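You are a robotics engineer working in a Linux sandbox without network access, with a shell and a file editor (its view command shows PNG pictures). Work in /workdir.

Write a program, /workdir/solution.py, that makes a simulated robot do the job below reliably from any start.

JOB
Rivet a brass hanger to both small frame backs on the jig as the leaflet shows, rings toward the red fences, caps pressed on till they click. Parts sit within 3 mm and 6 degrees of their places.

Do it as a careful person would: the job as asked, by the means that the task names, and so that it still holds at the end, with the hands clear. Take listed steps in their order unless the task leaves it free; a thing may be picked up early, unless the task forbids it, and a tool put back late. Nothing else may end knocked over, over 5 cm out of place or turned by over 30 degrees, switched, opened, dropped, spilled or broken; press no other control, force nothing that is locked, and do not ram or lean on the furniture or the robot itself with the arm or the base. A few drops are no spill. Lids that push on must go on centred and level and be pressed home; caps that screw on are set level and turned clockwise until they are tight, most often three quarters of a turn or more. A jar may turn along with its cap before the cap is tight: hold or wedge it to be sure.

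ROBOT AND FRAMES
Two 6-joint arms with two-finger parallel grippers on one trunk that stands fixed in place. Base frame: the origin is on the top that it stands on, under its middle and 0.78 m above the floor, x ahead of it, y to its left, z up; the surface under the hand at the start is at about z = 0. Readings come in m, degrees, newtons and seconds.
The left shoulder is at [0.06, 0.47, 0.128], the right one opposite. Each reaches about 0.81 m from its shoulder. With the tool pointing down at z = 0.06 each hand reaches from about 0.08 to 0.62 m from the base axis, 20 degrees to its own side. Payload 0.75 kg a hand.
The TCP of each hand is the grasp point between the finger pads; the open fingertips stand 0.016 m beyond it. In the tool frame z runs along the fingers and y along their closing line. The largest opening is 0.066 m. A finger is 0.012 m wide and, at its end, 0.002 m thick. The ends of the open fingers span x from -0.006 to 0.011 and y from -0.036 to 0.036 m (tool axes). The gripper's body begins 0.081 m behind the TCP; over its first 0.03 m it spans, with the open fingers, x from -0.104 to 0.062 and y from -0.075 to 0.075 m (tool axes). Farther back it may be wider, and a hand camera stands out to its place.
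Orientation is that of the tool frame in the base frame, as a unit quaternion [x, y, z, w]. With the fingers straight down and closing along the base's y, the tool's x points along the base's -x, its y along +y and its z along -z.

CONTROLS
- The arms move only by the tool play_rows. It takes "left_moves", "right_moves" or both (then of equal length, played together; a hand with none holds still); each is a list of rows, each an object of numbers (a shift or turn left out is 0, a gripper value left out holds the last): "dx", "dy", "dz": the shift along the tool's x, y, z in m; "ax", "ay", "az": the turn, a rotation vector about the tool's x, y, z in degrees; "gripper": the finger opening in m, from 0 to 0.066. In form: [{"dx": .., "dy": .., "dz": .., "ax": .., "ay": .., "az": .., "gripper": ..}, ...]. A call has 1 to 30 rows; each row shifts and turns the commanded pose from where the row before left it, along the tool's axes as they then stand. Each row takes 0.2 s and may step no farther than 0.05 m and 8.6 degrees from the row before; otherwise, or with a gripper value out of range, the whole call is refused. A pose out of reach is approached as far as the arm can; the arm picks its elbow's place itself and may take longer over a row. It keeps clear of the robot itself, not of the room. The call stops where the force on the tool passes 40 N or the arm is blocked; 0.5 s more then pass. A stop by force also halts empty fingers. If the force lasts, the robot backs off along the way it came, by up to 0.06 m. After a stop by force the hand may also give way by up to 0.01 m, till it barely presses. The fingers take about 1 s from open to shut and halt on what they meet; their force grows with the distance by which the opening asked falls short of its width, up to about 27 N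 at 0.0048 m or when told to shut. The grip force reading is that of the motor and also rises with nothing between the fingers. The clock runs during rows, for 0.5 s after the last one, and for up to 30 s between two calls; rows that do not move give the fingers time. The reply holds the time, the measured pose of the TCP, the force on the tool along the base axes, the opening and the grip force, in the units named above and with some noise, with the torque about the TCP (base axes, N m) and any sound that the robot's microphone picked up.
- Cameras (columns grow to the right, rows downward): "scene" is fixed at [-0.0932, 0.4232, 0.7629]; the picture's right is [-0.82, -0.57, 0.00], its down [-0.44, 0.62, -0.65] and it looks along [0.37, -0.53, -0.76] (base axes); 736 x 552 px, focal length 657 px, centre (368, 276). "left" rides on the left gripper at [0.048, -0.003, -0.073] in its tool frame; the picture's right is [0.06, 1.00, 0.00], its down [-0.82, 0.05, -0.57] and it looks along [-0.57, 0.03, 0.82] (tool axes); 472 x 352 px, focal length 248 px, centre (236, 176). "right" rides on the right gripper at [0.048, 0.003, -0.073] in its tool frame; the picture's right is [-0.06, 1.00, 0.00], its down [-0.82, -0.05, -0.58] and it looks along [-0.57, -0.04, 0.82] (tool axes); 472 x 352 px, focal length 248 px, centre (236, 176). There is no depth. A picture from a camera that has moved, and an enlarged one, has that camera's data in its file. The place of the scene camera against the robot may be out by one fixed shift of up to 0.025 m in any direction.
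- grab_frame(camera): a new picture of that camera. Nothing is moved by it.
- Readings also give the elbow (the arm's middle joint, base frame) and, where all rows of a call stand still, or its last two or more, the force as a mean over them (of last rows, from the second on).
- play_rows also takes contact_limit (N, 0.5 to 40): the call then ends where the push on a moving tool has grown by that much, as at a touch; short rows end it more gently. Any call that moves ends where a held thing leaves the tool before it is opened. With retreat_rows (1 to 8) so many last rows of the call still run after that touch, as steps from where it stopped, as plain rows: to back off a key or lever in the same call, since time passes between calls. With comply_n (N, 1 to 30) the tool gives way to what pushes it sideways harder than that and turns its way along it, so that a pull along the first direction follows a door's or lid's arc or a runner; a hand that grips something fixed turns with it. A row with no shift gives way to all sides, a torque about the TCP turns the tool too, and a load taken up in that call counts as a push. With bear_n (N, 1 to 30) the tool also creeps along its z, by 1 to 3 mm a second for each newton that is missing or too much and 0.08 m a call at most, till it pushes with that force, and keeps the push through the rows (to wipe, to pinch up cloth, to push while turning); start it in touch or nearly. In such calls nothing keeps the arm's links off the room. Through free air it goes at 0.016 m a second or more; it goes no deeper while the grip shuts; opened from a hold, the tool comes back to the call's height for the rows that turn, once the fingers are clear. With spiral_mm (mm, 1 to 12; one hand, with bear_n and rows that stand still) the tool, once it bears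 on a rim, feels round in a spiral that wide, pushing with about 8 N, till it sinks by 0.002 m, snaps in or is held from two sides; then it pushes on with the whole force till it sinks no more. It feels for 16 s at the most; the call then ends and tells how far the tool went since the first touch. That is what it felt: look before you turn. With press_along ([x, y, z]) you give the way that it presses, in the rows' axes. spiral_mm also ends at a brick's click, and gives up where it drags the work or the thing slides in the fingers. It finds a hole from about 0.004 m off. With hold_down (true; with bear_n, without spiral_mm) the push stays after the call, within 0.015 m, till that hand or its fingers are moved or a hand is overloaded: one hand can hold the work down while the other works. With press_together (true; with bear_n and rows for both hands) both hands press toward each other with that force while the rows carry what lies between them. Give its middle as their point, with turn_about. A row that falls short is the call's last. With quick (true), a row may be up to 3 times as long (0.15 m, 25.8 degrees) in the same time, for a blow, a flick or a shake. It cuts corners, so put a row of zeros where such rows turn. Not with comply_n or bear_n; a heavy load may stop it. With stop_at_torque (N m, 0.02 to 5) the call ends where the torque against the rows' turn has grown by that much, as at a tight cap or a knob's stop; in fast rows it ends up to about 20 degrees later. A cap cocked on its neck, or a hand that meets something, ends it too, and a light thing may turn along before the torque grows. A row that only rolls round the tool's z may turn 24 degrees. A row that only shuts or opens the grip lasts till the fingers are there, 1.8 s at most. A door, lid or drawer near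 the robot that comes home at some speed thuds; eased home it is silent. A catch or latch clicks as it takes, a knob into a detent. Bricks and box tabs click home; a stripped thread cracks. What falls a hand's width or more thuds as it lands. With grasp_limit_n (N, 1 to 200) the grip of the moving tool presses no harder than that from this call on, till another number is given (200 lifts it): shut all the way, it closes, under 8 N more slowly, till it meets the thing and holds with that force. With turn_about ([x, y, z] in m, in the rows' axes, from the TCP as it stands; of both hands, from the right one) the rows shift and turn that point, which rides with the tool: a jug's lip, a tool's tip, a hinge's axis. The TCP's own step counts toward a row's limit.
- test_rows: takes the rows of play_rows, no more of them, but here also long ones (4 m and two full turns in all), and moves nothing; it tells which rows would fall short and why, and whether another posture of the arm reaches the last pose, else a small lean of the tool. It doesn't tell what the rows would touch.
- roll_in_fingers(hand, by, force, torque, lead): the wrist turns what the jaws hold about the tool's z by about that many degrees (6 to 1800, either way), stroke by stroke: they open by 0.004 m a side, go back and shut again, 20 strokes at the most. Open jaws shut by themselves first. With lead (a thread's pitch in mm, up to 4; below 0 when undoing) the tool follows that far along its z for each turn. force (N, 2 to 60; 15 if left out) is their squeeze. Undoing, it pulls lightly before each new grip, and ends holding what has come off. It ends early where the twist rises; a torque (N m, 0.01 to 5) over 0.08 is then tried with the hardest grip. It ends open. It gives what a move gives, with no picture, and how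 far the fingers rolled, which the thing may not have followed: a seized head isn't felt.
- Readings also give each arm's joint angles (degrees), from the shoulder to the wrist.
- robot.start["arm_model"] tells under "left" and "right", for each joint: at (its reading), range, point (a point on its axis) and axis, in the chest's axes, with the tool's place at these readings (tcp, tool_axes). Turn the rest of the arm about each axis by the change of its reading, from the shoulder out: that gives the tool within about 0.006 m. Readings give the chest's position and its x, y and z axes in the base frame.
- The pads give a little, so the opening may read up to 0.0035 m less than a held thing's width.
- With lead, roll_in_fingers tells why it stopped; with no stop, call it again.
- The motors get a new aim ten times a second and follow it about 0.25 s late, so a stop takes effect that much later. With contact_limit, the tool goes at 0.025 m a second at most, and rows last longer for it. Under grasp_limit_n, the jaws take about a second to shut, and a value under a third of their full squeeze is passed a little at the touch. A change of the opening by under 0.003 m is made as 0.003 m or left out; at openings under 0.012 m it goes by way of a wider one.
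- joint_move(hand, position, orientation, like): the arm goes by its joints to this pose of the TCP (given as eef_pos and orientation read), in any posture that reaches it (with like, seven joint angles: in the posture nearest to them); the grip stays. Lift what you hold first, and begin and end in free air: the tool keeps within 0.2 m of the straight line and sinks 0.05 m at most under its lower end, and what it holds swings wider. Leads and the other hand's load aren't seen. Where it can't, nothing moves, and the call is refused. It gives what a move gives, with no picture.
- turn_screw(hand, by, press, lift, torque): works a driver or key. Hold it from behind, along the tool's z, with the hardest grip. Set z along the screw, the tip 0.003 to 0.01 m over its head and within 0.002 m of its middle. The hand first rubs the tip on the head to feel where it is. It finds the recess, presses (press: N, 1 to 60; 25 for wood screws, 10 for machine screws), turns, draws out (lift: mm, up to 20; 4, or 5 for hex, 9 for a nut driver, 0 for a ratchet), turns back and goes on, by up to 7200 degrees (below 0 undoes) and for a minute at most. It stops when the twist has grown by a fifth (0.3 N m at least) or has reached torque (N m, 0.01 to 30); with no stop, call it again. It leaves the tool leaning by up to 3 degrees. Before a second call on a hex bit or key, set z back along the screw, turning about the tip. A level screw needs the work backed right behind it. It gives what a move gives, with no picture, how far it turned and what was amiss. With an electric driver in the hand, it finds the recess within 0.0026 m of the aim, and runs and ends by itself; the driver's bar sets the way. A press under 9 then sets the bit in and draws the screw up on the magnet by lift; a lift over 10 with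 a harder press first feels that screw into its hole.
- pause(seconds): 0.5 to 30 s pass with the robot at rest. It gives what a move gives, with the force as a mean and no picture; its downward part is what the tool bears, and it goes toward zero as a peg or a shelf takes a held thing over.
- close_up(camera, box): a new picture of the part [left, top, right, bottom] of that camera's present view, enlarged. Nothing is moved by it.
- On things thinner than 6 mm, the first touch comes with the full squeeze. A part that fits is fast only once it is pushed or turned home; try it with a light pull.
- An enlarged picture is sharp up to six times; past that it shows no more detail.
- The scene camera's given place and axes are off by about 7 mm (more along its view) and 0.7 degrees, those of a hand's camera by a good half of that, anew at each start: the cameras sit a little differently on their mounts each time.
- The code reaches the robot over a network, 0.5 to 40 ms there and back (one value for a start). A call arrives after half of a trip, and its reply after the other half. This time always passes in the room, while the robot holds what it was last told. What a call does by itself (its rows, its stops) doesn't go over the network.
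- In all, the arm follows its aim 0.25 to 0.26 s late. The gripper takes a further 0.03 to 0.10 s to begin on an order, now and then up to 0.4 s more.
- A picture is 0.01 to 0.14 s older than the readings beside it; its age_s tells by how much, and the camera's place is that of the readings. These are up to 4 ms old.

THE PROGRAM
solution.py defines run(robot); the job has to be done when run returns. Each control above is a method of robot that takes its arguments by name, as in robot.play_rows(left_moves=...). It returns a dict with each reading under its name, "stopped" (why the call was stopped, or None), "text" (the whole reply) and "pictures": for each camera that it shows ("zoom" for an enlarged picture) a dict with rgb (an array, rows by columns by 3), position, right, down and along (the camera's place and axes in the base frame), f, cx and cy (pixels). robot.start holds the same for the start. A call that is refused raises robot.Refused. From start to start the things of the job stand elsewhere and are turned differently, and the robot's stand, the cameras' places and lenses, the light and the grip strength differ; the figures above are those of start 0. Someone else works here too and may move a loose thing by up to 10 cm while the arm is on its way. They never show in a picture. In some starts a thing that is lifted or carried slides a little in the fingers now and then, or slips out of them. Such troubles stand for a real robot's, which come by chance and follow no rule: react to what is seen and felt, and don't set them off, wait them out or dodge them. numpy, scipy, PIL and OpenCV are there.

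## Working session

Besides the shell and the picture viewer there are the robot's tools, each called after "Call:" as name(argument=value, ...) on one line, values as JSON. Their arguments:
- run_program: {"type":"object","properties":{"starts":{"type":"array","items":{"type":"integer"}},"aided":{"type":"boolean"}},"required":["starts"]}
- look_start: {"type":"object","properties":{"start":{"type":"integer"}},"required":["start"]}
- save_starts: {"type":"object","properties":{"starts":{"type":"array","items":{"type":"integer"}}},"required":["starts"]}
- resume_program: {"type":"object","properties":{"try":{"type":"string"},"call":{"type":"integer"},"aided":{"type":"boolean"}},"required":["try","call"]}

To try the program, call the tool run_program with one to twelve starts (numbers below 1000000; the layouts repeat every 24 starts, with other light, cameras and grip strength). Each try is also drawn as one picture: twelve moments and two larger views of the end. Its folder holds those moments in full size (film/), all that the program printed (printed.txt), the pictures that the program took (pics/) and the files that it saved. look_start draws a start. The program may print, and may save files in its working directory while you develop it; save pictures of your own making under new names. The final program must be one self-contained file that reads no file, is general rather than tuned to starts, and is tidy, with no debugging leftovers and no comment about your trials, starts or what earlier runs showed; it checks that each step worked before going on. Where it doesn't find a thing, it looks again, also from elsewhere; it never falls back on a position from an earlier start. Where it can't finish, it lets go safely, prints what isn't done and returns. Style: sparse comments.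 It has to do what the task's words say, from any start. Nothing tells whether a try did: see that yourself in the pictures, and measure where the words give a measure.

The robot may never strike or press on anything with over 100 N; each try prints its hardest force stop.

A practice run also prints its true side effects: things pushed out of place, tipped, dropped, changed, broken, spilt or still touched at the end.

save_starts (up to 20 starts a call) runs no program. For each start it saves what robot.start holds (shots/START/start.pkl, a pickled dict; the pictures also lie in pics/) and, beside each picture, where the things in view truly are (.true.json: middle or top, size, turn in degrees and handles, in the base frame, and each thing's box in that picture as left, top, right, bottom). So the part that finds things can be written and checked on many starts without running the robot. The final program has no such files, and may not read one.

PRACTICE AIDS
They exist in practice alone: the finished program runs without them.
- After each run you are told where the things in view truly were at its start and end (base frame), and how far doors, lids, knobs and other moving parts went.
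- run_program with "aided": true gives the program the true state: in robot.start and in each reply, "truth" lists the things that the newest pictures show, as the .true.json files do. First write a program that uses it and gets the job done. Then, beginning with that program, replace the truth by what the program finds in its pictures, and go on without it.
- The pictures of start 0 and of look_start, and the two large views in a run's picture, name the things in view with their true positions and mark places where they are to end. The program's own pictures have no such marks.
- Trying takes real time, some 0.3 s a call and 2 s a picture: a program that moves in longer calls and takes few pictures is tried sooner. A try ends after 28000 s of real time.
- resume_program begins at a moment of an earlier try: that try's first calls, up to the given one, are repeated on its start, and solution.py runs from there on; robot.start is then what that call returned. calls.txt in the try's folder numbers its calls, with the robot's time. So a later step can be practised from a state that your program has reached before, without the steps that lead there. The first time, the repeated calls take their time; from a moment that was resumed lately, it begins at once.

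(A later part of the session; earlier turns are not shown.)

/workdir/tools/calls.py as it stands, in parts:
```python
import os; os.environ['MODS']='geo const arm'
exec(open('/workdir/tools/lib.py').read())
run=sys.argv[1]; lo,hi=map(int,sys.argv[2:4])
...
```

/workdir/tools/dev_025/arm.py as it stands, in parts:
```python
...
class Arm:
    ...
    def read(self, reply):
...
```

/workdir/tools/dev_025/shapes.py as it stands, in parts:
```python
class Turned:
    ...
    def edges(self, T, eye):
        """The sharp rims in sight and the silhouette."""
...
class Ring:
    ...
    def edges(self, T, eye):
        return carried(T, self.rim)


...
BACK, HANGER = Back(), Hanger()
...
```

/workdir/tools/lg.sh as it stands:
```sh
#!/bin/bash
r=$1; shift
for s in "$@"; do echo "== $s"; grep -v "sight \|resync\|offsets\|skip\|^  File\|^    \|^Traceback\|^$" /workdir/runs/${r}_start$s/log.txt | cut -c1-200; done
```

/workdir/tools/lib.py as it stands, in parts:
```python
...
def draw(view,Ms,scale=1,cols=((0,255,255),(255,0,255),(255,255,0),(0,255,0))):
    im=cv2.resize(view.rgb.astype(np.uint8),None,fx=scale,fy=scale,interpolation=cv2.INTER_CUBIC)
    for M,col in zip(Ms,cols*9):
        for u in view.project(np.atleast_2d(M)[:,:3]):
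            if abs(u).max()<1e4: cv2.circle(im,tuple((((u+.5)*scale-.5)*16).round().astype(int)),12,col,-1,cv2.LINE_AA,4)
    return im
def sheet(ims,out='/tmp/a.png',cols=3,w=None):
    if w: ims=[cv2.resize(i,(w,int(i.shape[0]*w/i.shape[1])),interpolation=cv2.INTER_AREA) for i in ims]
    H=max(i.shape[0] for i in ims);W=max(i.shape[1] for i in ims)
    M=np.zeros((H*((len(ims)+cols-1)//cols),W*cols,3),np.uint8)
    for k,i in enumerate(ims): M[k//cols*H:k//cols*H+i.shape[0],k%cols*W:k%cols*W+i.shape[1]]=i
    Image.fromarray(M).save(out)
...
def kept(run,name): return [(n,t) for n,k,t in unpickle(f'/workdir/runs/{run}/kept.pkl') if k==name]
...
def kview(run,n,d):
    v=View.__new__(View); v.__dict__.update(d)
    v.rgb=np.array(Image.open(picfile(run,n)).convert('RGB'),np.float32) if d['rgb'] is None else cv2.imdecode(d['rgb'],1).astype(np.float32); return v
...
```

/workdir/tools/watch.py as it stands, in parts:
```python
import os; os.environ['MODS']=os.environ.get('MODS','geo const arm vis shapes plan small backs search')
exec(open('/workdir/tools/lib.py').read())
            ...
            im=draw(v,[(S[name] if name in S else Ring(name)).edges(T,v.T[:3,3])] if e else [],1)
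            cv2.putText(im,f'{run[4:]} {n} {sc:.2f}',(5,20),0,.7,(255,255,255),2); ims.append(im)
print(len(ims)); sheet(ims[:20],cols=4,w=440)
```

Call:
run_program(starts=[101,103,104,109,110,112,114,117], aided=true)

```text
start 101: the program ran to its end; ended at 966 s after 551 calls; force stops 0; side effects: none; picture: runs/026_start101/film.png
truly, at the start (base frame, m): press rivet middle [0.2, 0.205, 0.019], turned -170.0 degrees; small frame back middle [0.285, 0.145, 0.05], turned -90.0 degrees; brass hanger middle [0.284, 0.242, 0.027], turned -90.0 degrees; press rivet middle [0.135, -0.163, 0.007], turned 107.0 degrees; small frame back middle [0.285, -0.265, 0.05], turned 90.0 degrees; brass hanger middle [0.283, -0.362, 0.027], turned -90.0 degrees; rivet cap middle [0.395, 0.147, 0.017], turned 37.0 degrees; rivet cap middle [0.395, -0.305, 0.017], turned -115.0 degrees; riveting jig middle [0.285, -0.06, 0.035], turned -90.0 degrees; riveting board middle [0.285, -0.06, 0.024], turned -90.0 degrees; mortar crumb middle [0.437, 0.209, -0.004], turned -90.0 degrees; riveting leaflet middle [0.54, -0.16, 0.133], turned -90.0 degrees; rubber stamp middle [0.21, 0.34, 0.039], turned -75.0 degrees; tile shard middle [0.512, 0.117, -0.004], turned -90.0 degrees; tile shard middle [0.391, 0.403, -0.004], turned -90.0 degrees; mortar lump middle [0.445, 0.409, -0.002], turned -90.0 degrees
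truly, at the end (base frame, m): press rivet middle [0.325, 0.003, 0.053], turned -139.0 degrees; small frame back middle [0.284, 0.003, 0.05], turned -90.0 degrees; brass hanger middle [0.348, 0.104, 0.015], turned -90.0 degrees; press rivet middle [0.325, -0.124, 0.053], turned 79.0 degrees; small frame back middle [0.281, -0.184, 0.035], turned -90.0 degrees; brass hanger middle [0.283, -0.362, 0.027], turned -90.0 degrees; rivet cap middle [0.395, 0.147, 0.017], turned 37.0 degrees; rivet cap middle [0.395, -0.305, 0.017], turned -115.0 degrees; rubber stamp middle [0.21, 0.34, 0.039], turned -75.0 degrees; ink pad middle [0.24, 0.49, 0.008], turned -90.0 degrees; tile shard middle [0.391, 0.403, -0.004], turned -90.0 degrees; mortar lump middle [0.397, 0.474, 0.004], turned -90.0 degrees; mortar lump middle [0.445, 0.409, -0.002], turned -90.0 degrees; wooden caddy middle [0.48, -0.523, 0.033], turned -66.0 degrees; picture hanger middle [0.519, -0.46, 0.017], turned -90.0 degrees; wire spool middle [0.459, -0.592, 0.015], turned -70.0 degrees
the rivet is no longer where it was
the right arm was stopped: the held thing left the tool
the fingers missed the frame back
the frame back is not to be seen
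the frame back is not to be seen
the frame back is not to be seen
the frame back is not to be seen
the frame back is not to be seen
the fingers missed the frame back
the left arm was stopped: the held thing left the tool
the hanger is out of reach
the hanger is out of reach
the hanger is out of reach
the hanger is out of reach
the hanger is out of reach
the hanger is out of reach
the hanger is out of reach
Not done on the left: hanger on the rivet, cap on the rivet, cap pressed home.
Not done on the right: frame back on the rivet, hanger on the rivet, cap on the rivet, cap pressed home.

start 103: the program ran to its end; ended at 988 s after 611 calls; force stops 0; side effects: none; picture: runs/026_start103/film.png
truly, at the start (base frame, m): press rivet middle [0.197, 0.021, 0.019], turned 74.0 degrees; small frame back middle [0.335, 0.145, 0.05], turned -90.0 degrees; brass hanger middle [0.334, 0.242, 0.027], turned -90.0 degrees; press rivet middle [0.201, -0.099, 0.019], turned -51.0 degrees; small frame back middle [0.335, -0.265, 0.05], turned 90.0 degrees; brass hanger middle [0.333, -0.362, 0.027], turned -90.0 degrees; rivet cap middle [0.484, 0.087, 0.005], turned -95.0 degrees; rivet cap middle [0.405, -0.208, 0.017], turned 82.0 degrees; riveting jig middle [0.335, -0.06, 0.035], turned -90.0 degrees; riveting board middle [0.335, -0.06, 0.024], turned -90.0 degrees; rubber stamp middle [0.26, 0.34, 0.039], turned -75.0 degrees; mortar crumb middle [0.487, 0.209, -0.004], turned -90.0 degrees; riveting leaflet middle [0.59, -0.16, 0.133], turned -90.0 degrees; tile shard middle [0.562, 0.117, -0.004], turned -90.0 degrees; tile shard middle [0.441, 0.403, -0.004], turned -90.0 degrees; ink pad middle [0.29, 0.49, 0.008], turned -90.0 degrees
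truly, at the end (base frame, m): press rivet middle [0.375, 0.004, 0.053], turned 88.0 degrees; small frame back middle [0.352, 0.153, 0.05], turned -73.0 degrees; brass hanger middle [0.334, 0.242, 0.027], turned -90.0 degrees; small frame back middle [0.334, -0.123, 0.05], turned -91.0 degrees; brass hanger middle [0.391, -0.124, 0.054], turned -92.0 degrees; rivet cap middle [0.374, -0.124, 0.058], turned 52.0 degrees; rubber stamp middle [0.26, 0.34, 0.039], turned -75.0 degrees; wooden caddy middle [0.53, -0.523, 0.033], turned -66.0 degrees; wire spool middle [0.509, -0.592, 0.015], turned -70.0 degrees; picture hanger middle [0.569, -0.46, 0.017], turned -90.0 degrees; wood offcut middle [0.551, -0.564, 0.014], turned -78.0 degrees; riveting jig middle [0.335, -0.06, 0.035], turned -90.0 degrees; pencil stub middle [0.587, -0.582, 0.01], turned 119.0 degrees; riveting board middle [0.335, -0.06, 0.024], turned -90.0 degrees; riveting leaflet middle [0.59, -0.16, 0.133], turned -90.0 degrees
the left arm was stopped: the held thing left the tool
the frame back is not to be seen
the frame back is not to be seen
the frame back is not to be seen
the frame back is not to be seen
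the frame back is not to be seen
the frame back is not to be seen
the frame back is not to be seen
the left arm was stopped: out of reach
the right arm was stopped: the held thing left the tool
the hanger is out of reach
Not done on the left: frame back on the rivet, hanger on the rivet, cap on the rivet, cap pressed home.

start 104: the program ran to its end; ended at 1695 s after 1023 calls; force stops 0; side effects: none; picture: runs/026_start104/film.png
truly, at the start (base frame, m): press rivet middle [0.149, 0.204, 0.019], turned 95.0 degrees; small frame back middle [0.285, 0.145, 0.05], turned -90.0 degrees; brass hanger middle [0.284, 0.242, 0.027], turned -90.0 degrees; press rivet middle [0.151, -0.068, 0.019], turned 25.0 degrees; small frame back middle [0.285, -0.265, 0.05], turned 90.0 degrees; brass hanger middle [0.283, -0.362, 0.027], turned -90.0 degrees; rivet cap middle [0.434, 0.151, 0.005], turned 130.0 degrees; rivet cap middle [0.402, -0.327, 0.017], turned -118.0 degrees; riveting jig middle [0.285, -0.06, 0.035], turned -90.0 degrees; riveting board middle [0.285, -0.06, 0.024], turned -90.0 degrees; riveting leaflet middle [0.54, -0.16, 0.133], turned -90.0 degrees; rubber stamp middle [0.21, 0.34, 0.039], turned -75.0 degrees; mortar crumb middle [0.437, 0.209, -0.004], turned -90.0 degrees; tile shard middle [0.512, 0.117, -0.004], turned -90.0 degrees; tile shard middle [0.391, 0.403, -0.004], turned -90.0 degrees; mortar lump middle [0.397, 0.474, 0.004], turned -90.0 degrees
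truly, at the end (base frame, m): small frame back middle [0.284, 0.003, 0.05], turned -89.0 degrees; brass hanger middle [0.341, 0.005, 0.054], turned -89.0 degrees; small frame back middle [0.284, -0.123, 0.05], turned -90.0 degrees; brass hanger middle [0.341, -0.123, 0.054], turned -87.0 degrees; rivet cap middle [0.325, 0.004, 0.058], turned -110.0 degrees; rivet cap middle [0.324, -0.124, 0.058], turned -122.0 degrees; rubber stamp middle [0.21, 0.34, 0.039], turned -75.0 degrees; tile shard middle [0.391, 0.403, -0.004], turned -90.0 degrees; wooden caddy middle [0.48, -0.523, 0.033], turned -66.0 degrees; picture hanger middle [0.519, -0.46, 0.017], turned -90.0 degrees; picture hanger middle [0.525, -0.48, 0.01], turned -138.0 degrees; mortar crumb middle [0.437, 0.209, -0.004], turned -90.0 degrees; wood offcut middle [0.501, -0.564, 0.014], turned -78.0 degrees; pencil stub middle [0.537, -0.582, 0.01], turned 119.0 degrees; riveting leaflet middle [0.54, -0.16, 0.133], turned -90.0 degrees; riveting jig middle [0.285, -0.06, 0.035], turned -90.0 degrees
the left arm was stopped: the held thing left the tool
the right arm was stopped: the held thing left the tool
the right arm was stopped: the held thing left the tool

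start 109: the program ran to its end; ended at 730 s after 448 calls; force stops 0; side effects: none; picture: runs/026_start109/film.png
truly, at the start (base frame, m): press rivet middle [0.261, 0.318, 0.007], turned -113.0 degrees; small frame back middle [0.285, 0.145, 0.05], turned -90.0 degrees; brass hanger middle [0.284, 0.242, 0.027], turned -90.0 degrees; press rivet middle [0.213, -0.394, 0.019], turned 61.0 degrees; small frame back middle [0.285, -0.265, 0.05], turned 90.0 degrees; brass hanger middle [0.283, -0.362, 0.027], turned -90.0 degrees; rivet cap middle [0.424, 0.104, 0.017], turned -1.0 degrees; rivet cap middle [0.412, -0.318, 0.017], turned 0.0 degrees; riveting jig middle [0.285, -0.06, 0.035], turned -90.0 degrees; riveting board middle [0.285, -0.06, 0.024], turned -90.0 degrees; mortar crumb middle [0.437, 0.209, -0.004], turned -90.0 degrees; riveting leaflet middle [0.54, -0.16, 0.133], turned -90.0 degrees; rubber stamp middle [0.21, 0.34, 0.039], turned -75.0 degrees; tile shard middle [0.391, 0.403, -0.004], turned -90.0 degrees; tile shard middle [0.512, 0.117, -0.004], turned -90.0 degrees; mortar lump middle [0.445, 0.409, -0.002], turned -90.0 degrees
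truly, at the end (base frame, m): press rivet middle [0.325, 0.005, 0.053], turned 134.0 degrees; small frame back middle [0.285, -0.045, 0.041], turned -90.0 degrees; brass hanger middle [0.284, 0.242, 0.027], turned -90.0 degrees; small frame back middle [0.285, -0.124, 0.05], turned -90.0 degrees; brass hanger middle [0.341, -0.124, 0.054], turned -90.0 degrees; rivet cap middle [0.424, 0.104, 0.017], turned -1.0 degrees; rivet cap middle [0.324, -0.124, 0.058], turned -76.0 degrees; rubber stamp middle [0.21, 0.34, 0.039], turned -75.0 degrees; split rivet middle [0.414, -0.516, 0.014], turned -159.0 degrees; wooden caddy middle [0.48, -0.523, 0.033], turned -66.0 degrees; picture hanger middle [0.519, -0.46, 0.017], turned -90.0 degrees; picture hanger middle [0.525, -0.48, 0.01], turned -138.0 degrees; mortar crumb middle [0.437, 0.209, -0.004], turned -90.0 degrees; wood offcut middle [0.501, -0.564, 0.014], turned -78.0 degrees; pencil stub middle [0.537, -0.582, 0.01], turned 119.0 degrees; riveting leaflet middle [0.54, -0.16, 0.133], turned -90.0 degrees
the left arm was stopped: the held thing left the tool
the frame back is not to be seen
the frame back is not to be seen
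the frame back is not to be seen
the frame back is not to be seen
the frame back is not to be seen
the frame back is not to be seen
the frame back is not to be seen
Not done on the left: frame back on the rivet, hanger on the rivet, cap on the rivet, cap pressed home.

start 110: the program ran to its end; ended at 1207 s after 719 calls; force stops 2, the hardest at 41 N; side effects: none; picture: runs/026_start110/film.png
truly, at the start (base frame, m): press rivet middle [0.225, 0.216, 0.019], turned 89.0 degrees; small frame back middle [0.285, 0.145, 0.05], turned -90.0 degrees; brass hanger middle [0.284, 0.242, 0.027], turned -90.0 degrees; press rivet middle [0.167, -0.244, 0.019], turned -32.0 degrees; small frame back middle [0.285, -0.265, 0.05], turned 90.0 degrees; brass hanger middle [0.284, -0.362, 0.027], turned -90.0 degrees; rivet cap middle [0.41, 0.09, 0.017], turned -123.0 degrees; rivet cap middle [0.347, -0.207, 0.017], turned -144.0 degrees; riveting jig middle [0.285, -0.06, 0.035], turned -90.0 degrees; riveting board middle [0.285, -0.06, 0.024], turned -90.0 degrees; mortar crumb middle [0.437, 0.209, -0.004], turned -90.0 degrees; rubber stamp middle [0.21, 0.34, 0.039], turned -75.0 degrees; mortar crumb middle [0.401, 0.315, -0.005], turned -90.0 degrees; riveting leaflet middle [0.54, -0.16, 0.133], turned -90.0 degrees; tile shard middle [0.512, 0.118, -0.004], turned -90.0 degrees; tile shard middle [0.391, 0.403, -0.004], turned -90.0 degrees
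truly, at the end (base frame, m): small frame back middle [0.285, 0.003, 0.05], turned -89.0 degrees; brass hanger middle [0.342, 0.004, 0.054], turned -91.0 degrees; small frame back middle [0.285, -0.123, 0.05], turned -91.0 degrees; brass hanger middle [0.342, -0.123, 0.053], turned 88.0 degrees; rivet cap middle [0.325, 0.004, 0.058], turned -34.0 degrees; rivet cap middle [0.325, -0.123, 0.06], turned -172.0 degrees; wooden caddy middle [0.48, -0.523, 0.033], turned -65.0 degrees; riveting jig middle [0.286, -0.059, 0.035], turned -90.0 degrees; riveting leaflet middle [0.54, -0.16, 0.133], turned -90.0 degrees; riveting board middle [0.285, -0.06, 0.024], turned -90.0 degrees; picture hanger middle [0.618, -0.405, 0.002], turned -125.0 degrees; tile shard middle [0.512, 0.118, -0.004], turned -90.0 degrees
the right arm was stopped: the held thing left the tool
the right arm was stopped: the held thing left the tool
the left arm was stopped: the held thing left the tool
Not done on the right: cap pressed home.

start 112: the program ran to its end; ended at 7456 s after 4934 calls; force stops 0; side effects: none; picture: runs/026_start112/film.png
truly, at the start (base frame, m): press rivet middle [0.18, 0.088, 0.019], turned -2.0 degrees; small frame back middle [0.285, 0.145, 0.05], turned -90.0 degrees; brass hanger middle [0.284, 0.242, 0.027], turned -90.0 degrees; press rivet middle [0.19, -0.45, 0.007], turned 8.0 degrees; small frame back middle [0.285, -0.265, 0.05], turned 90.0 degrees; brass hanger middle [0.283, -0.362, 0.027], turned -90.0 degrees; rivet cap middle [0.383, 0.187, 0.017], turned 135.0 degrees; rivet cap middle [0.409, -0.25, 0.017], turned 175.0 degrees; riveting jig middle [0.285, -0.06, 0.035], turned -90.0 degrees; riveting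 board middle [0.285, -0.06, 0.024], turned -90.0 degrees; mortar crumb middle [0.437, 0.209, -0.004], turned -90.0 degrees; riveting leaflet middle [0.54, -0.16, 0.133], turned -90.0 degrees; rubber stamp middle [0.21, 0.34, 0.039], turned -75.0 degrees; tile shard middle [0.512, 0.117, -0.004], turned -90.0 degrees; tile shard middle [0.391, 0.403, -0.004], turned -90.0 degrees; mortar lump middle [0.397, 0.474, 0.004], turned -90.0 degrees
truly, at the end (base frame, m): small frame back middle [0.285, 0.002, 0.05], turned -89.0 degrees; brass hanger middle [0.341, 0.004, 0.054], turned -90.0 degrees; press rivet middle [0.324, -0.124, 0.053], turned 52.0 degrees; small frame back middle [0.284, -0.123, 0.05], turned -91.0 degrees; brass hanger middle [0.28, -0.371, 0.023], turned -76.0 degrees; rivet cap middle [0.325, 0.003, 0.058], turned 105.0 degrees; rivet cap middle [0.409, -0.25, 0.017], turned 175.0 degrees; rubber stamp middle [0.21, 0.34, 0.039], turned -75.0 degrees; wooden caddy middle [0.48, -0.523, 0.033], turned -66.0 degrees; picture hanger middle [0.519, -0.46, 0.017], turned -90.0 degrees; wire spool middle [0.459, -0.592, 0.015], turned -70.0 degrees; picture hanger middle [0.525, -0.48, 0.01], turned -138.0 degrees; wood offcut middle [0.501, -0.564, 0.014], turned -78.0 degrees; pencil stub middle [0.537, -0.582, 0.01], turned 119.0 degrees; riveting leaflet middle [0.54, -0.16, 0.133], turned -90.0 degrees; riveting jig middle [0.285, -0.06, 0.035], turned -90.0 degrees
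truly, parts that move: picture hanger ring turns from 0 (shut) to 100 (open) degrees: 26.2 at the start, 26.2 to 26.2 on the way, 26.2 at the end; picture hanger ring turns from 0 (shut) to 100 (open) degrees: 29.6 at the start, 29.6 to 29.6 on the way, 29.6 at the end; picture hanger ring turns from 0 (shut) to 100 (open) degrees: 26.3 at the start, 26.3 to 26.3 on the way, 26.3 at the end; picture hanger ring turns from 0 (shut) to 100 (open) degrees: 18.9 at the start, 18.9 to 18.9 on the way, 18.9 at the end; picture hanger ring turns from 0 (shut) to 100 (open) degrees: -6.7 at the start, -6.7 to -6.7 on the way, -6.7 at the end; picture hanger ring turns from 0 (shut) to 100 (open) degrees: -14.2 at the start, -14.2 to -14.2 on the way, -14.2 at the end; picture hanger ring turns from 0 (shut) to 100 (open) degrees: 18.9 at the start, -2.9 to 18.9 on the way, -2.9 at the end; picture hanger ring turns from 0 (shut) to 100 (open) degrees: 3.1 at the start, 3.1 to 3.1 on the way, 3.1 at the end
the left arm was stopped: the held thing left the tool
the right arm was stopped: the held thing left the tool
no hanger is to be found
no hanger is to be found
no hanger is to be found
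no hanger is to be found
no hanger is to be found
no hanger is to be found
no hanger is to be found
Not done on the right: hanger on the rivet, cap on the rivet, cap pressed home.

start 114: the program ran to its end; ended at 6280 s after 4064 calls; force stops 0; side effects: none; picture: runs/026_start114/film.png
truly, at the start (base frame, m): press rivet middle [0.165, 0.201, 0.019], turned 94.0 degrees; small frame back middle [0.285, 0.145, 0.05], turned -90.0 degrees; brass hanger middle [0.284, 0.242, 0.027], turned -90.0 degrees; press rivet middle [0.186, -0.421, 0.005], turned -68.0 degrees; small frame back middle [0.285, -0.265, 0.05], turned 90.0 degrees; brass hanger middle [0.284, -0.362, 0.027], turned -90.0 degrees; rivet cap middle [0.392, 0.088, 0.017], turned -177.0 degrees; rivet cap middle [0.413, -0.205, 0.017], turned 130.0 degrees; riveting jig middle [0.285, -0.06, 0.035], turned -90.0 degrees; riveting board middle [0.285, -0.06, 0.024], turned -90.0 degrees; riveting leaflet middle [0.54, -0.16, 0.133], turned -90.0 degrees; rubber stamp middle [0.21, 0.34, 0.039], turned -75.0 degrees; mortar crumb middle [0.437, 0.209, -0.004], turned -90.0 degrees; tile shard middle [0.512, 0.118, -0.004], turned -90.0 degrees; tile shard middle [0.391, 0.403, -0.004], turned -90.0 degrees; mortar lump middle [0.445, 0.409, -0.002], turned -90.0 degrees
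truly, at the end (base frame, m): small frame back middle [0.284, 0.003, 0.05], turned -89.0 degrees; brass hanger middle [0.34, 0.004, 0.054], turned -90.0 degrees; press rivet middle [0.324, -0.124, 0.053], turned -29.0 degrees; small frame back middle [0.284, -0.123, 0.05], turned -90.0 degrees; brass hanger middle [0.287, -0.36, 0.028], turned -98.0 degrees; rivet cap middle [0.324, 0.004, 0.058], turned -147.0 degrees; rivet cap middle [0.413, -0.205, 0.017], turned 130.0 degrees; rubber stamp middle [0.21, 0.34, 0.039], turned -75.0 degrees; ink pad middle [0.24, 0.49, 0.008], turned -90.0 degrees; tile shard middle [0.391, 0.403, -0.004], turned -90.0 degrees; mortar lump middle [0.397, 0.474, 0.004], turned -90.0 degrees; mortar lump middle [0.445, 0.409, -0.002], turned -90.0 degrees; wooden caddy middle [0.48, -0.523, 0.033], turned -65.0 degrees; mortar crumb middle [0.475, 0.502, -0.005], turned -90.0 degrees; picture hanger ring middle [0.506, -0.457, 0.02], turned to 26.2 degrees (shut 0.0, open 100.0); picture hanger ring middle [0.504, -0.472, 0.021], turned to 29.6 degrees (shut 0.0, open 100.0)
truly, parts that move: picture hanger ring turns from 0 (shut) to 100 (open) degrees: 29.6 at the start, 29.6 to 29.6 on the way, 29.6 at the end; picture hanger ring turns from 0 (shut) to 100 (open) degrees: 26.2 at the start, 26.2 to 26.2 on the way, 26.2 at the end; picture hanger ring turns from 0 (shut) to 100 (open) degrees: 29.6 at the start, 29.6 to 29.6 on the way, 29.6 at the end; picture hanger ring turns from 0 (shut) to 100 (open) degrees: 26.3 at the start, 26.3 to 26.3 on the way, 26.3 at the end; picture hanger ring turns from 0 (shut) to 100 (open) degrees: -6.7 at the start, -6.7 to -6.7 on the way, -6.7 at the end; picture hanger ring turns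 from 0 (shut) to 100 (open) degrees: 18.9 at the start, 18.9 to 18.9 on the way, 18.9 at the end; picture hanger ring turns from 0 (shut) to 100 (open) degrees: 5.7 at the start, 5.7 to 5.7 on the way, 5.7 at the end; picture hanger ring turns from 0 (shut) to 100 (open) degrees: -14.2 at the start, -14.2 to -14.2 on the way, -14.2 at the end
the fingers missed the rivet
the right arm was stopped: the held thing left the tool
the right arm was stopped: the held thing left the tool
no hanger is to be found
no hanger is to be found
no hanger is to be found
no hanger is to be found
the hanger is out of reach
no hanger is to be found
the hanger is out of reach
Not done on the right: hanger on the rivet, cap on the rivet, cap pressed home.

start 117: the program ran to its end; ended at 1053 s after 636 calls; force stops 1, the hardest at 40 N; side effects: none; picture: runs/026_start117/film.png
truly, at the start (base frame, m): press rivet middle [0.336, 0.205, 0.019], turned -137.0 degrees; small frame back middle [0.285, 0.145, 0.05], turned -90.0 degrees; brass hanger middle [0.284, 0.242, 0.027], turned -90.0 degrees; press rivet middle [0.22, -0.386, 0.019], turned 61.0 degrees; small frame back middle [0.285, -0.265, 0.05], turned 90.0 degrees; rivet cap middle [0.415, 0.175, 0.017], turned -70.0 degrees; rivet cap middle [0.402, -0.222, 0.017], turned -102.0 degrees; riveting jig middle [0.285, -0.06, 0.035], turned -90.0 degrees; riveting board middle [0.285, -0.06, 0.024], turned -90.0 degrees; riveting leaflet middle [0.54, -0.16, 0.133], turned -90.0 degrees; mortar crumb middle [0.437, 0.209, -0.004], turned -90.0 degrees; mortar crumb middle [0.401, 0.315, -0.005], turned -90.0 degrees; rubber stamp middle [0.21, 0.34, 0.039], turned -75.0 degrees; tile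 shard middle [0.391, 0.403, -0.004], turned -90.0 degrees; tile shard middle [0.512, 0.117, -0.004], turned -90.0 degrees; mortar lump middle [0.397, 0.474, 0.004], turned -90.0 degrees
truly, at the end (base frame, m): small frame back middle [0.284, 0.003, 0.05], turned -88.0 degrees; brass hanger middle [0.341, 0.005, 0.053], turned 91.0 degrees; small frame back middle [0.284, -0.123, 0.05], turned -90.0 degrees; brass hanger middle [0.341, -0.124, 0.054], turned -90.0 degrees; rivet cap middle [0.324, 0.005, 0.06], turned -95.0 degrees; rivet cap middle [0.324, -0.124, 0.058], turned -85.0 degrees; rubber stamp middle [0.21, 0.34, 0.039], turned -75.0 degrees; mortar crumb middle [0.401, 0.315, -0.005], turned -90.0 degrees; wooden caddy middle [0.48, -0.523, 0.033], turned -66.0 degrees; picture hanger middle [0.519, -0.46, 0.017], turned -90.0 degrees; picture hanger middle [0.525, -0.48, 0.01], turned -138.0 degrees; wood offcut middle [0.501, -0.564, 0.014], turned -78.0 degrees; pencil stub middle [0.537, -0.582, 0.01], turned 119.0 degrees; riveting leaflet middle [0.54, -0.16, 0.133], turned -90.0 degrees; riveting jig middle [0.285, -0.06, 0.035], turned -90.0 degrees; riveting board middle [0.285, -0.06, 0.024], turned -90.0 degrees
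the right arm was stopped: the held thing left the tool
the left arm was stopped: the held thing left the tool
the right arm was stopped: the held thing left the tool
Not done on the left: cap pressed home.
```

```bash
cd /workdir; for s in 101 103 109; do echo "== $s"; grep -A7 INJECT runs/026_start$s/log.txt | grep -v "sight \|resync\|identify" | cut -c1-170; done; for s in 104 110 112 114 117; do echo "== $s"; grep INJECT runs/026_start$s/log.txt | cut -c1-170; done; grep -B6 -A3 "stopped: out of reach" runs/026_start103/log.txt | cut -c1-200
```

```text
== 101
[268] INJECT frame back [ -0.19 -98.68 113.81]
[270] TROUBLE the right arm was stopped: the held thing left the tool ['set_back', 'lay_back', 'travel', 'reach', 'follow']
[278] inspect back 0.21 [-1.66 -1.28  3.93] [ 0.67  0.75 -0.01] 0.88 [ 39.8  -63.92  60.5 ]
[282] inspect back 0.2 [-0.16 -0.   -0.07] [-0.01  0.4   0.02] 0.89 [ 40.12 -63.82  60.5 ]
[282] ----- set_back -1
[287] back 0.36 [0.51 0.04] [ -19.98 -124.4    48.  ] -1.3
--
[407] INJECT hanger [ 46.37 164.43 104.66]
[408] REPLY None thud
[409] TROUBLE the left arm was stopped: the held thing left the tool ['set_hanger', 'set_on', 'reach', 'follow']
[413] inspect hanger 0.06 [-0.02 -0.09  0.4 ] [-1.14 -0.55  0.22]
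[416] inspect hanger 0.06 [-0.09  0.41  0.1 ] [ 4.32 -1.27 -1.13]
[416] ----- set_hanger 1
[419] inspect hanger 0.1 [-0.93 -0.45  0.  ] [0.  0.  1.6]
== 103
[243] INJECT frame back [ -4.75 209.31 116.58]
[245] TROUBLE the left arm was stopped: the held thing left the tool ['set_back', 'lay_back', 'travel', 'reach', 'follow']
[253] inspect back 0.17 [-2.39  0.77  0.49] [ 1.77 -0.81  1.3 ] 0.52 [39.61 64.45 60.5 ]
[257] inspect back 0.25 [-1.24  0.11  1.55] [ 0.02 -0.23 -0.08] 0.56 [39.58 64.33 60.5 ]
[257] ----- set_back 1
--
[475] INJECT hanger [  23.93 -245.22   94.88]
[477] TROUBLE the right arm was stopped: the held thing left the tool ['set_hanger', 'set_on', 'reach', 'follow']
[481] inspect hanger 0.09 [-1.76 -0.32  2.32] [0.62 1.72 0.21]
[484] inspect hanger 0.05 [-0.81 -0.43  1.38] [-1.17  1.8   0.42]
[484] ----- set_hanger -1
[487] inspect hanger 0.12 [-2.37 -4.41  0.  ] [ 0.    0.   -0.17]
[490] survey right [ -47.74 -171.92  251.54] -45
== 109
[167] INJECT frame back [-1.9  65.03 93.67]
[169] TROUBLE the left arm was stopped: the held thing left the tool ['set_back', 'lay_back', 'travel', 'reach', 'follow']
[177] inspect back 0.2 [-1.72 -5.22  5.27] [-3.39 -0.68  1.24] 0.88 [39.24 64.74 60.5 ]
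[181] inspect back 0.32 [ 1.67  5.71 -0.98] [ 0.39  2.21 -0.07] 0.86 [39.38 64.24 60.5 ]
[181] ----- set_back 1
[186] back 0.48 [0.03 0.01] [-6.37 42.49 48.  ] -179.9
== 104
[178] INJECT rivet [-40.98 123.21 136.09]
[836] INJECT hanger [ 55.21 -95.9   91.01]
[902] INJECT cap [ 116.46 -261.15   80.02]
== 110
[94] INJECT rivet [-118.7  -186.35   90.18]
[413] INJECT hanger [ -16.22 -302.74   83.66]
[654] INJECT cap [ 94.61 107.81  83.98]
== 112
[125] INJECT rivet [-97.4  139.79 111.96]
[358] INJECT hanger [ -16.77 -300.92   87.72]
== 114
[331] INJECT frame back [   3.62 -154.04  116.13]
[464] INJECT hanger [ -20.06 -304.27   66.33]
== 117
[82] INJECT rivet [  43.28 -139.47  131.58]
[306] INJECT hanger [-14.74 297.34  89.77]
[406] INJECT cap [ 117.05 -162.88   50.82]
[361] turned 55 [0.46 1.53 5.29] [3.73 4.47 2.52]
[367] back 0.79 [0.01 0.85] [   5.08 -209.78   48.03] -127.6
[372] turned 56 [ 5.03 -0.95  6.81] [4.48 1.71 5.79]
[379] back 0.78 [0.02 0.89] [  -0.34 -209.39   48.04] -66.5
[384] turned 50 [2.13 0.62 6.16] [3.03 2.55 4.56]
[390] back 0.84 [0.01 0.88] [  -3.26 -212.02   48.03] -14.4
[394] TROUBLE the left arm was stopped: out of reach ['set_back', 'look_at', 'visit', 'reach', 'follow']
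[396] resync left [-0.45 -0.16 -1.4   0.27  0.92  0.03]
[398] inspect back 0.15 [ 0.14  9.41 -2.09] [ 0.01 -0.14  0.15] 0.52 [ 40.49 -64.4   60.5 ]
[400] resync left [ 0.37 -0.07  0.97 -0.42 -0.76 -0.02]
```

```bash
cd /workdir; tools/lg.sh 026 103 | awk -F'[][]' '$2>=255 && $2<=290' | cut -c1-170; tools/lg.sh 026 101 | awk -F'[][]' '$2>=282 && $2<=312' | cut -c1-170; OMP_NUM_THREADS=1 python3 - <<'E'
import os; os.environ['MODS']='geo const arm vis shapes plan small backs search'
exec(open('/workdir/tools/lib.py').read())
ims=[]
for run,lo,hi in (('026_start103',257,275),('026_start101',282,288),('026_start109',181,187),('026_start114',333,352)):
    k=0
    for n,(d,(name,T,sc)) in kept(run,'watch'):
        if lo<n<=hi and name=='frame back' and k<1:
            v=kview(run,n,d); im=draw(v,[BACK.edges(T,v.T[:3,3])]); cv2.putText(im,f'{run[4:]} {n} {sc:.2f}',(5,20),0,.7,(255,255,255),2); ims.append(im); k+=1
for run,lo,hi in (('026_start112',360,372),('026_start114',466,478),('026_start110',415,440),('026_start117',308,340)):
    l=[(n,t) for n,t in kept(run,'watch') if lo<n<=hi and t[1][0]=='hanger']
    n,(d,(name,T,sc))=max(l[2:],key=lambda e:e[1][1][2])
    v=kview(run,n,d); im=draw(v,[HANGER.edges(T,v.T[:3,3])]); cv2.putText(im,f'{run[4:]} {n} {sc:.2f}',(5,20),0,.7,(255,255,255),2); ims.append(im)
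sheet(ims,cols=4,w=440)
E
```

```text
[257] inspect back 0.25 [-1.24  0.11  1.55] [ 0.02 -0.23 -0.08] 0.56 [39.58 64.33 60.5 ]
[257] ----- set_back 1
[264] back 0.5 [0. 0.] [ -2.49 207.11  47.96] 16.7
[264] TROUBLE the frame back is not to be seen ['set_back', 'square_back', 'see_back']
[268] inspect back 0.35 [ 0.07  5.18 -0.21] [-0.27  1.12 -0.04] 0.88 [39.48 64.3  60.5 ]
[272] inspect back 0.24 [-2.14 -5.21  3.89] [-0.26 -0.58 -0.16] 0.87 [39.8  64.75 60.5 ]
[272] ----- set_back 1
[277] back 0.48 [0.01 0.02] [-33.48 239.63  48.  ] -73.3
[277] TROUBLE the frame back is not to be seen ['set_back', 'square_back', 'see_back']
[281] inspect back 0.24 [-2.3  -5.21  4.14] [-0.53 -0.31 -0.12] 0.86 [39.52 64.6  60.5 ]
[285] inspect back 0.34 [ 0.09  5.24 -0.2 ] [-0.02  1.05 -0.18] 0.9 [39.58 64.16 60.5 ]
[285] ----- set_back 1
[290] back 0.5 [0.   0.01] [ -2.42 206.92  47.96] -163.3
[290] TROUBLE the frame back is not to be seen ['set_back', 'square_back', 'see_back']
[282] inspect back 0.2 [-0.16 -0.   -0.07] [-0.01  0.4   0.02] 0.89 [ 40.12 -63.82  60.5 ]
[282] ----- set_back -1
[287] back 0.36 [0.51 0.04] [ -19.98 -124.4    48.  ] -1.3
[293] in [-1.16  1.44  0.11] [ 0.33  0.36 -0.07] [ 104.66   21.79  131.89  -72.43   86.55 -114.88] [-70.  -0.  26.]
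[294] TROUBLE the fingers missed the frame back ['set_back', 'square_back', 'take_back']
[299] inspect back 0.18 [-1.59  0.08  3.75] [2.16 0.31 0.31] 0.89 [ 39.95 -63.91  60.5 ]
[303] inspect back 0.19 [-1.1   0.71 -0.01] [-0.11  0.06  0.21] 0.91 [ 39.54 -63.71  60.5 ]
[303] ----- set_back -1
[308] back 0.3 [0.01 0.01] [ -34.5  -127.92   48.  ] -1.8
[308] TROUBLE the frame back is not to be seen ['set_back', 'square_back', 'see_back']
[312] inspect back 0.19 [-0.98  0.72  0.04] [-0.   -0.23 -0.01] 0.91 [ 39.98 -63.65  60.5 ]
```

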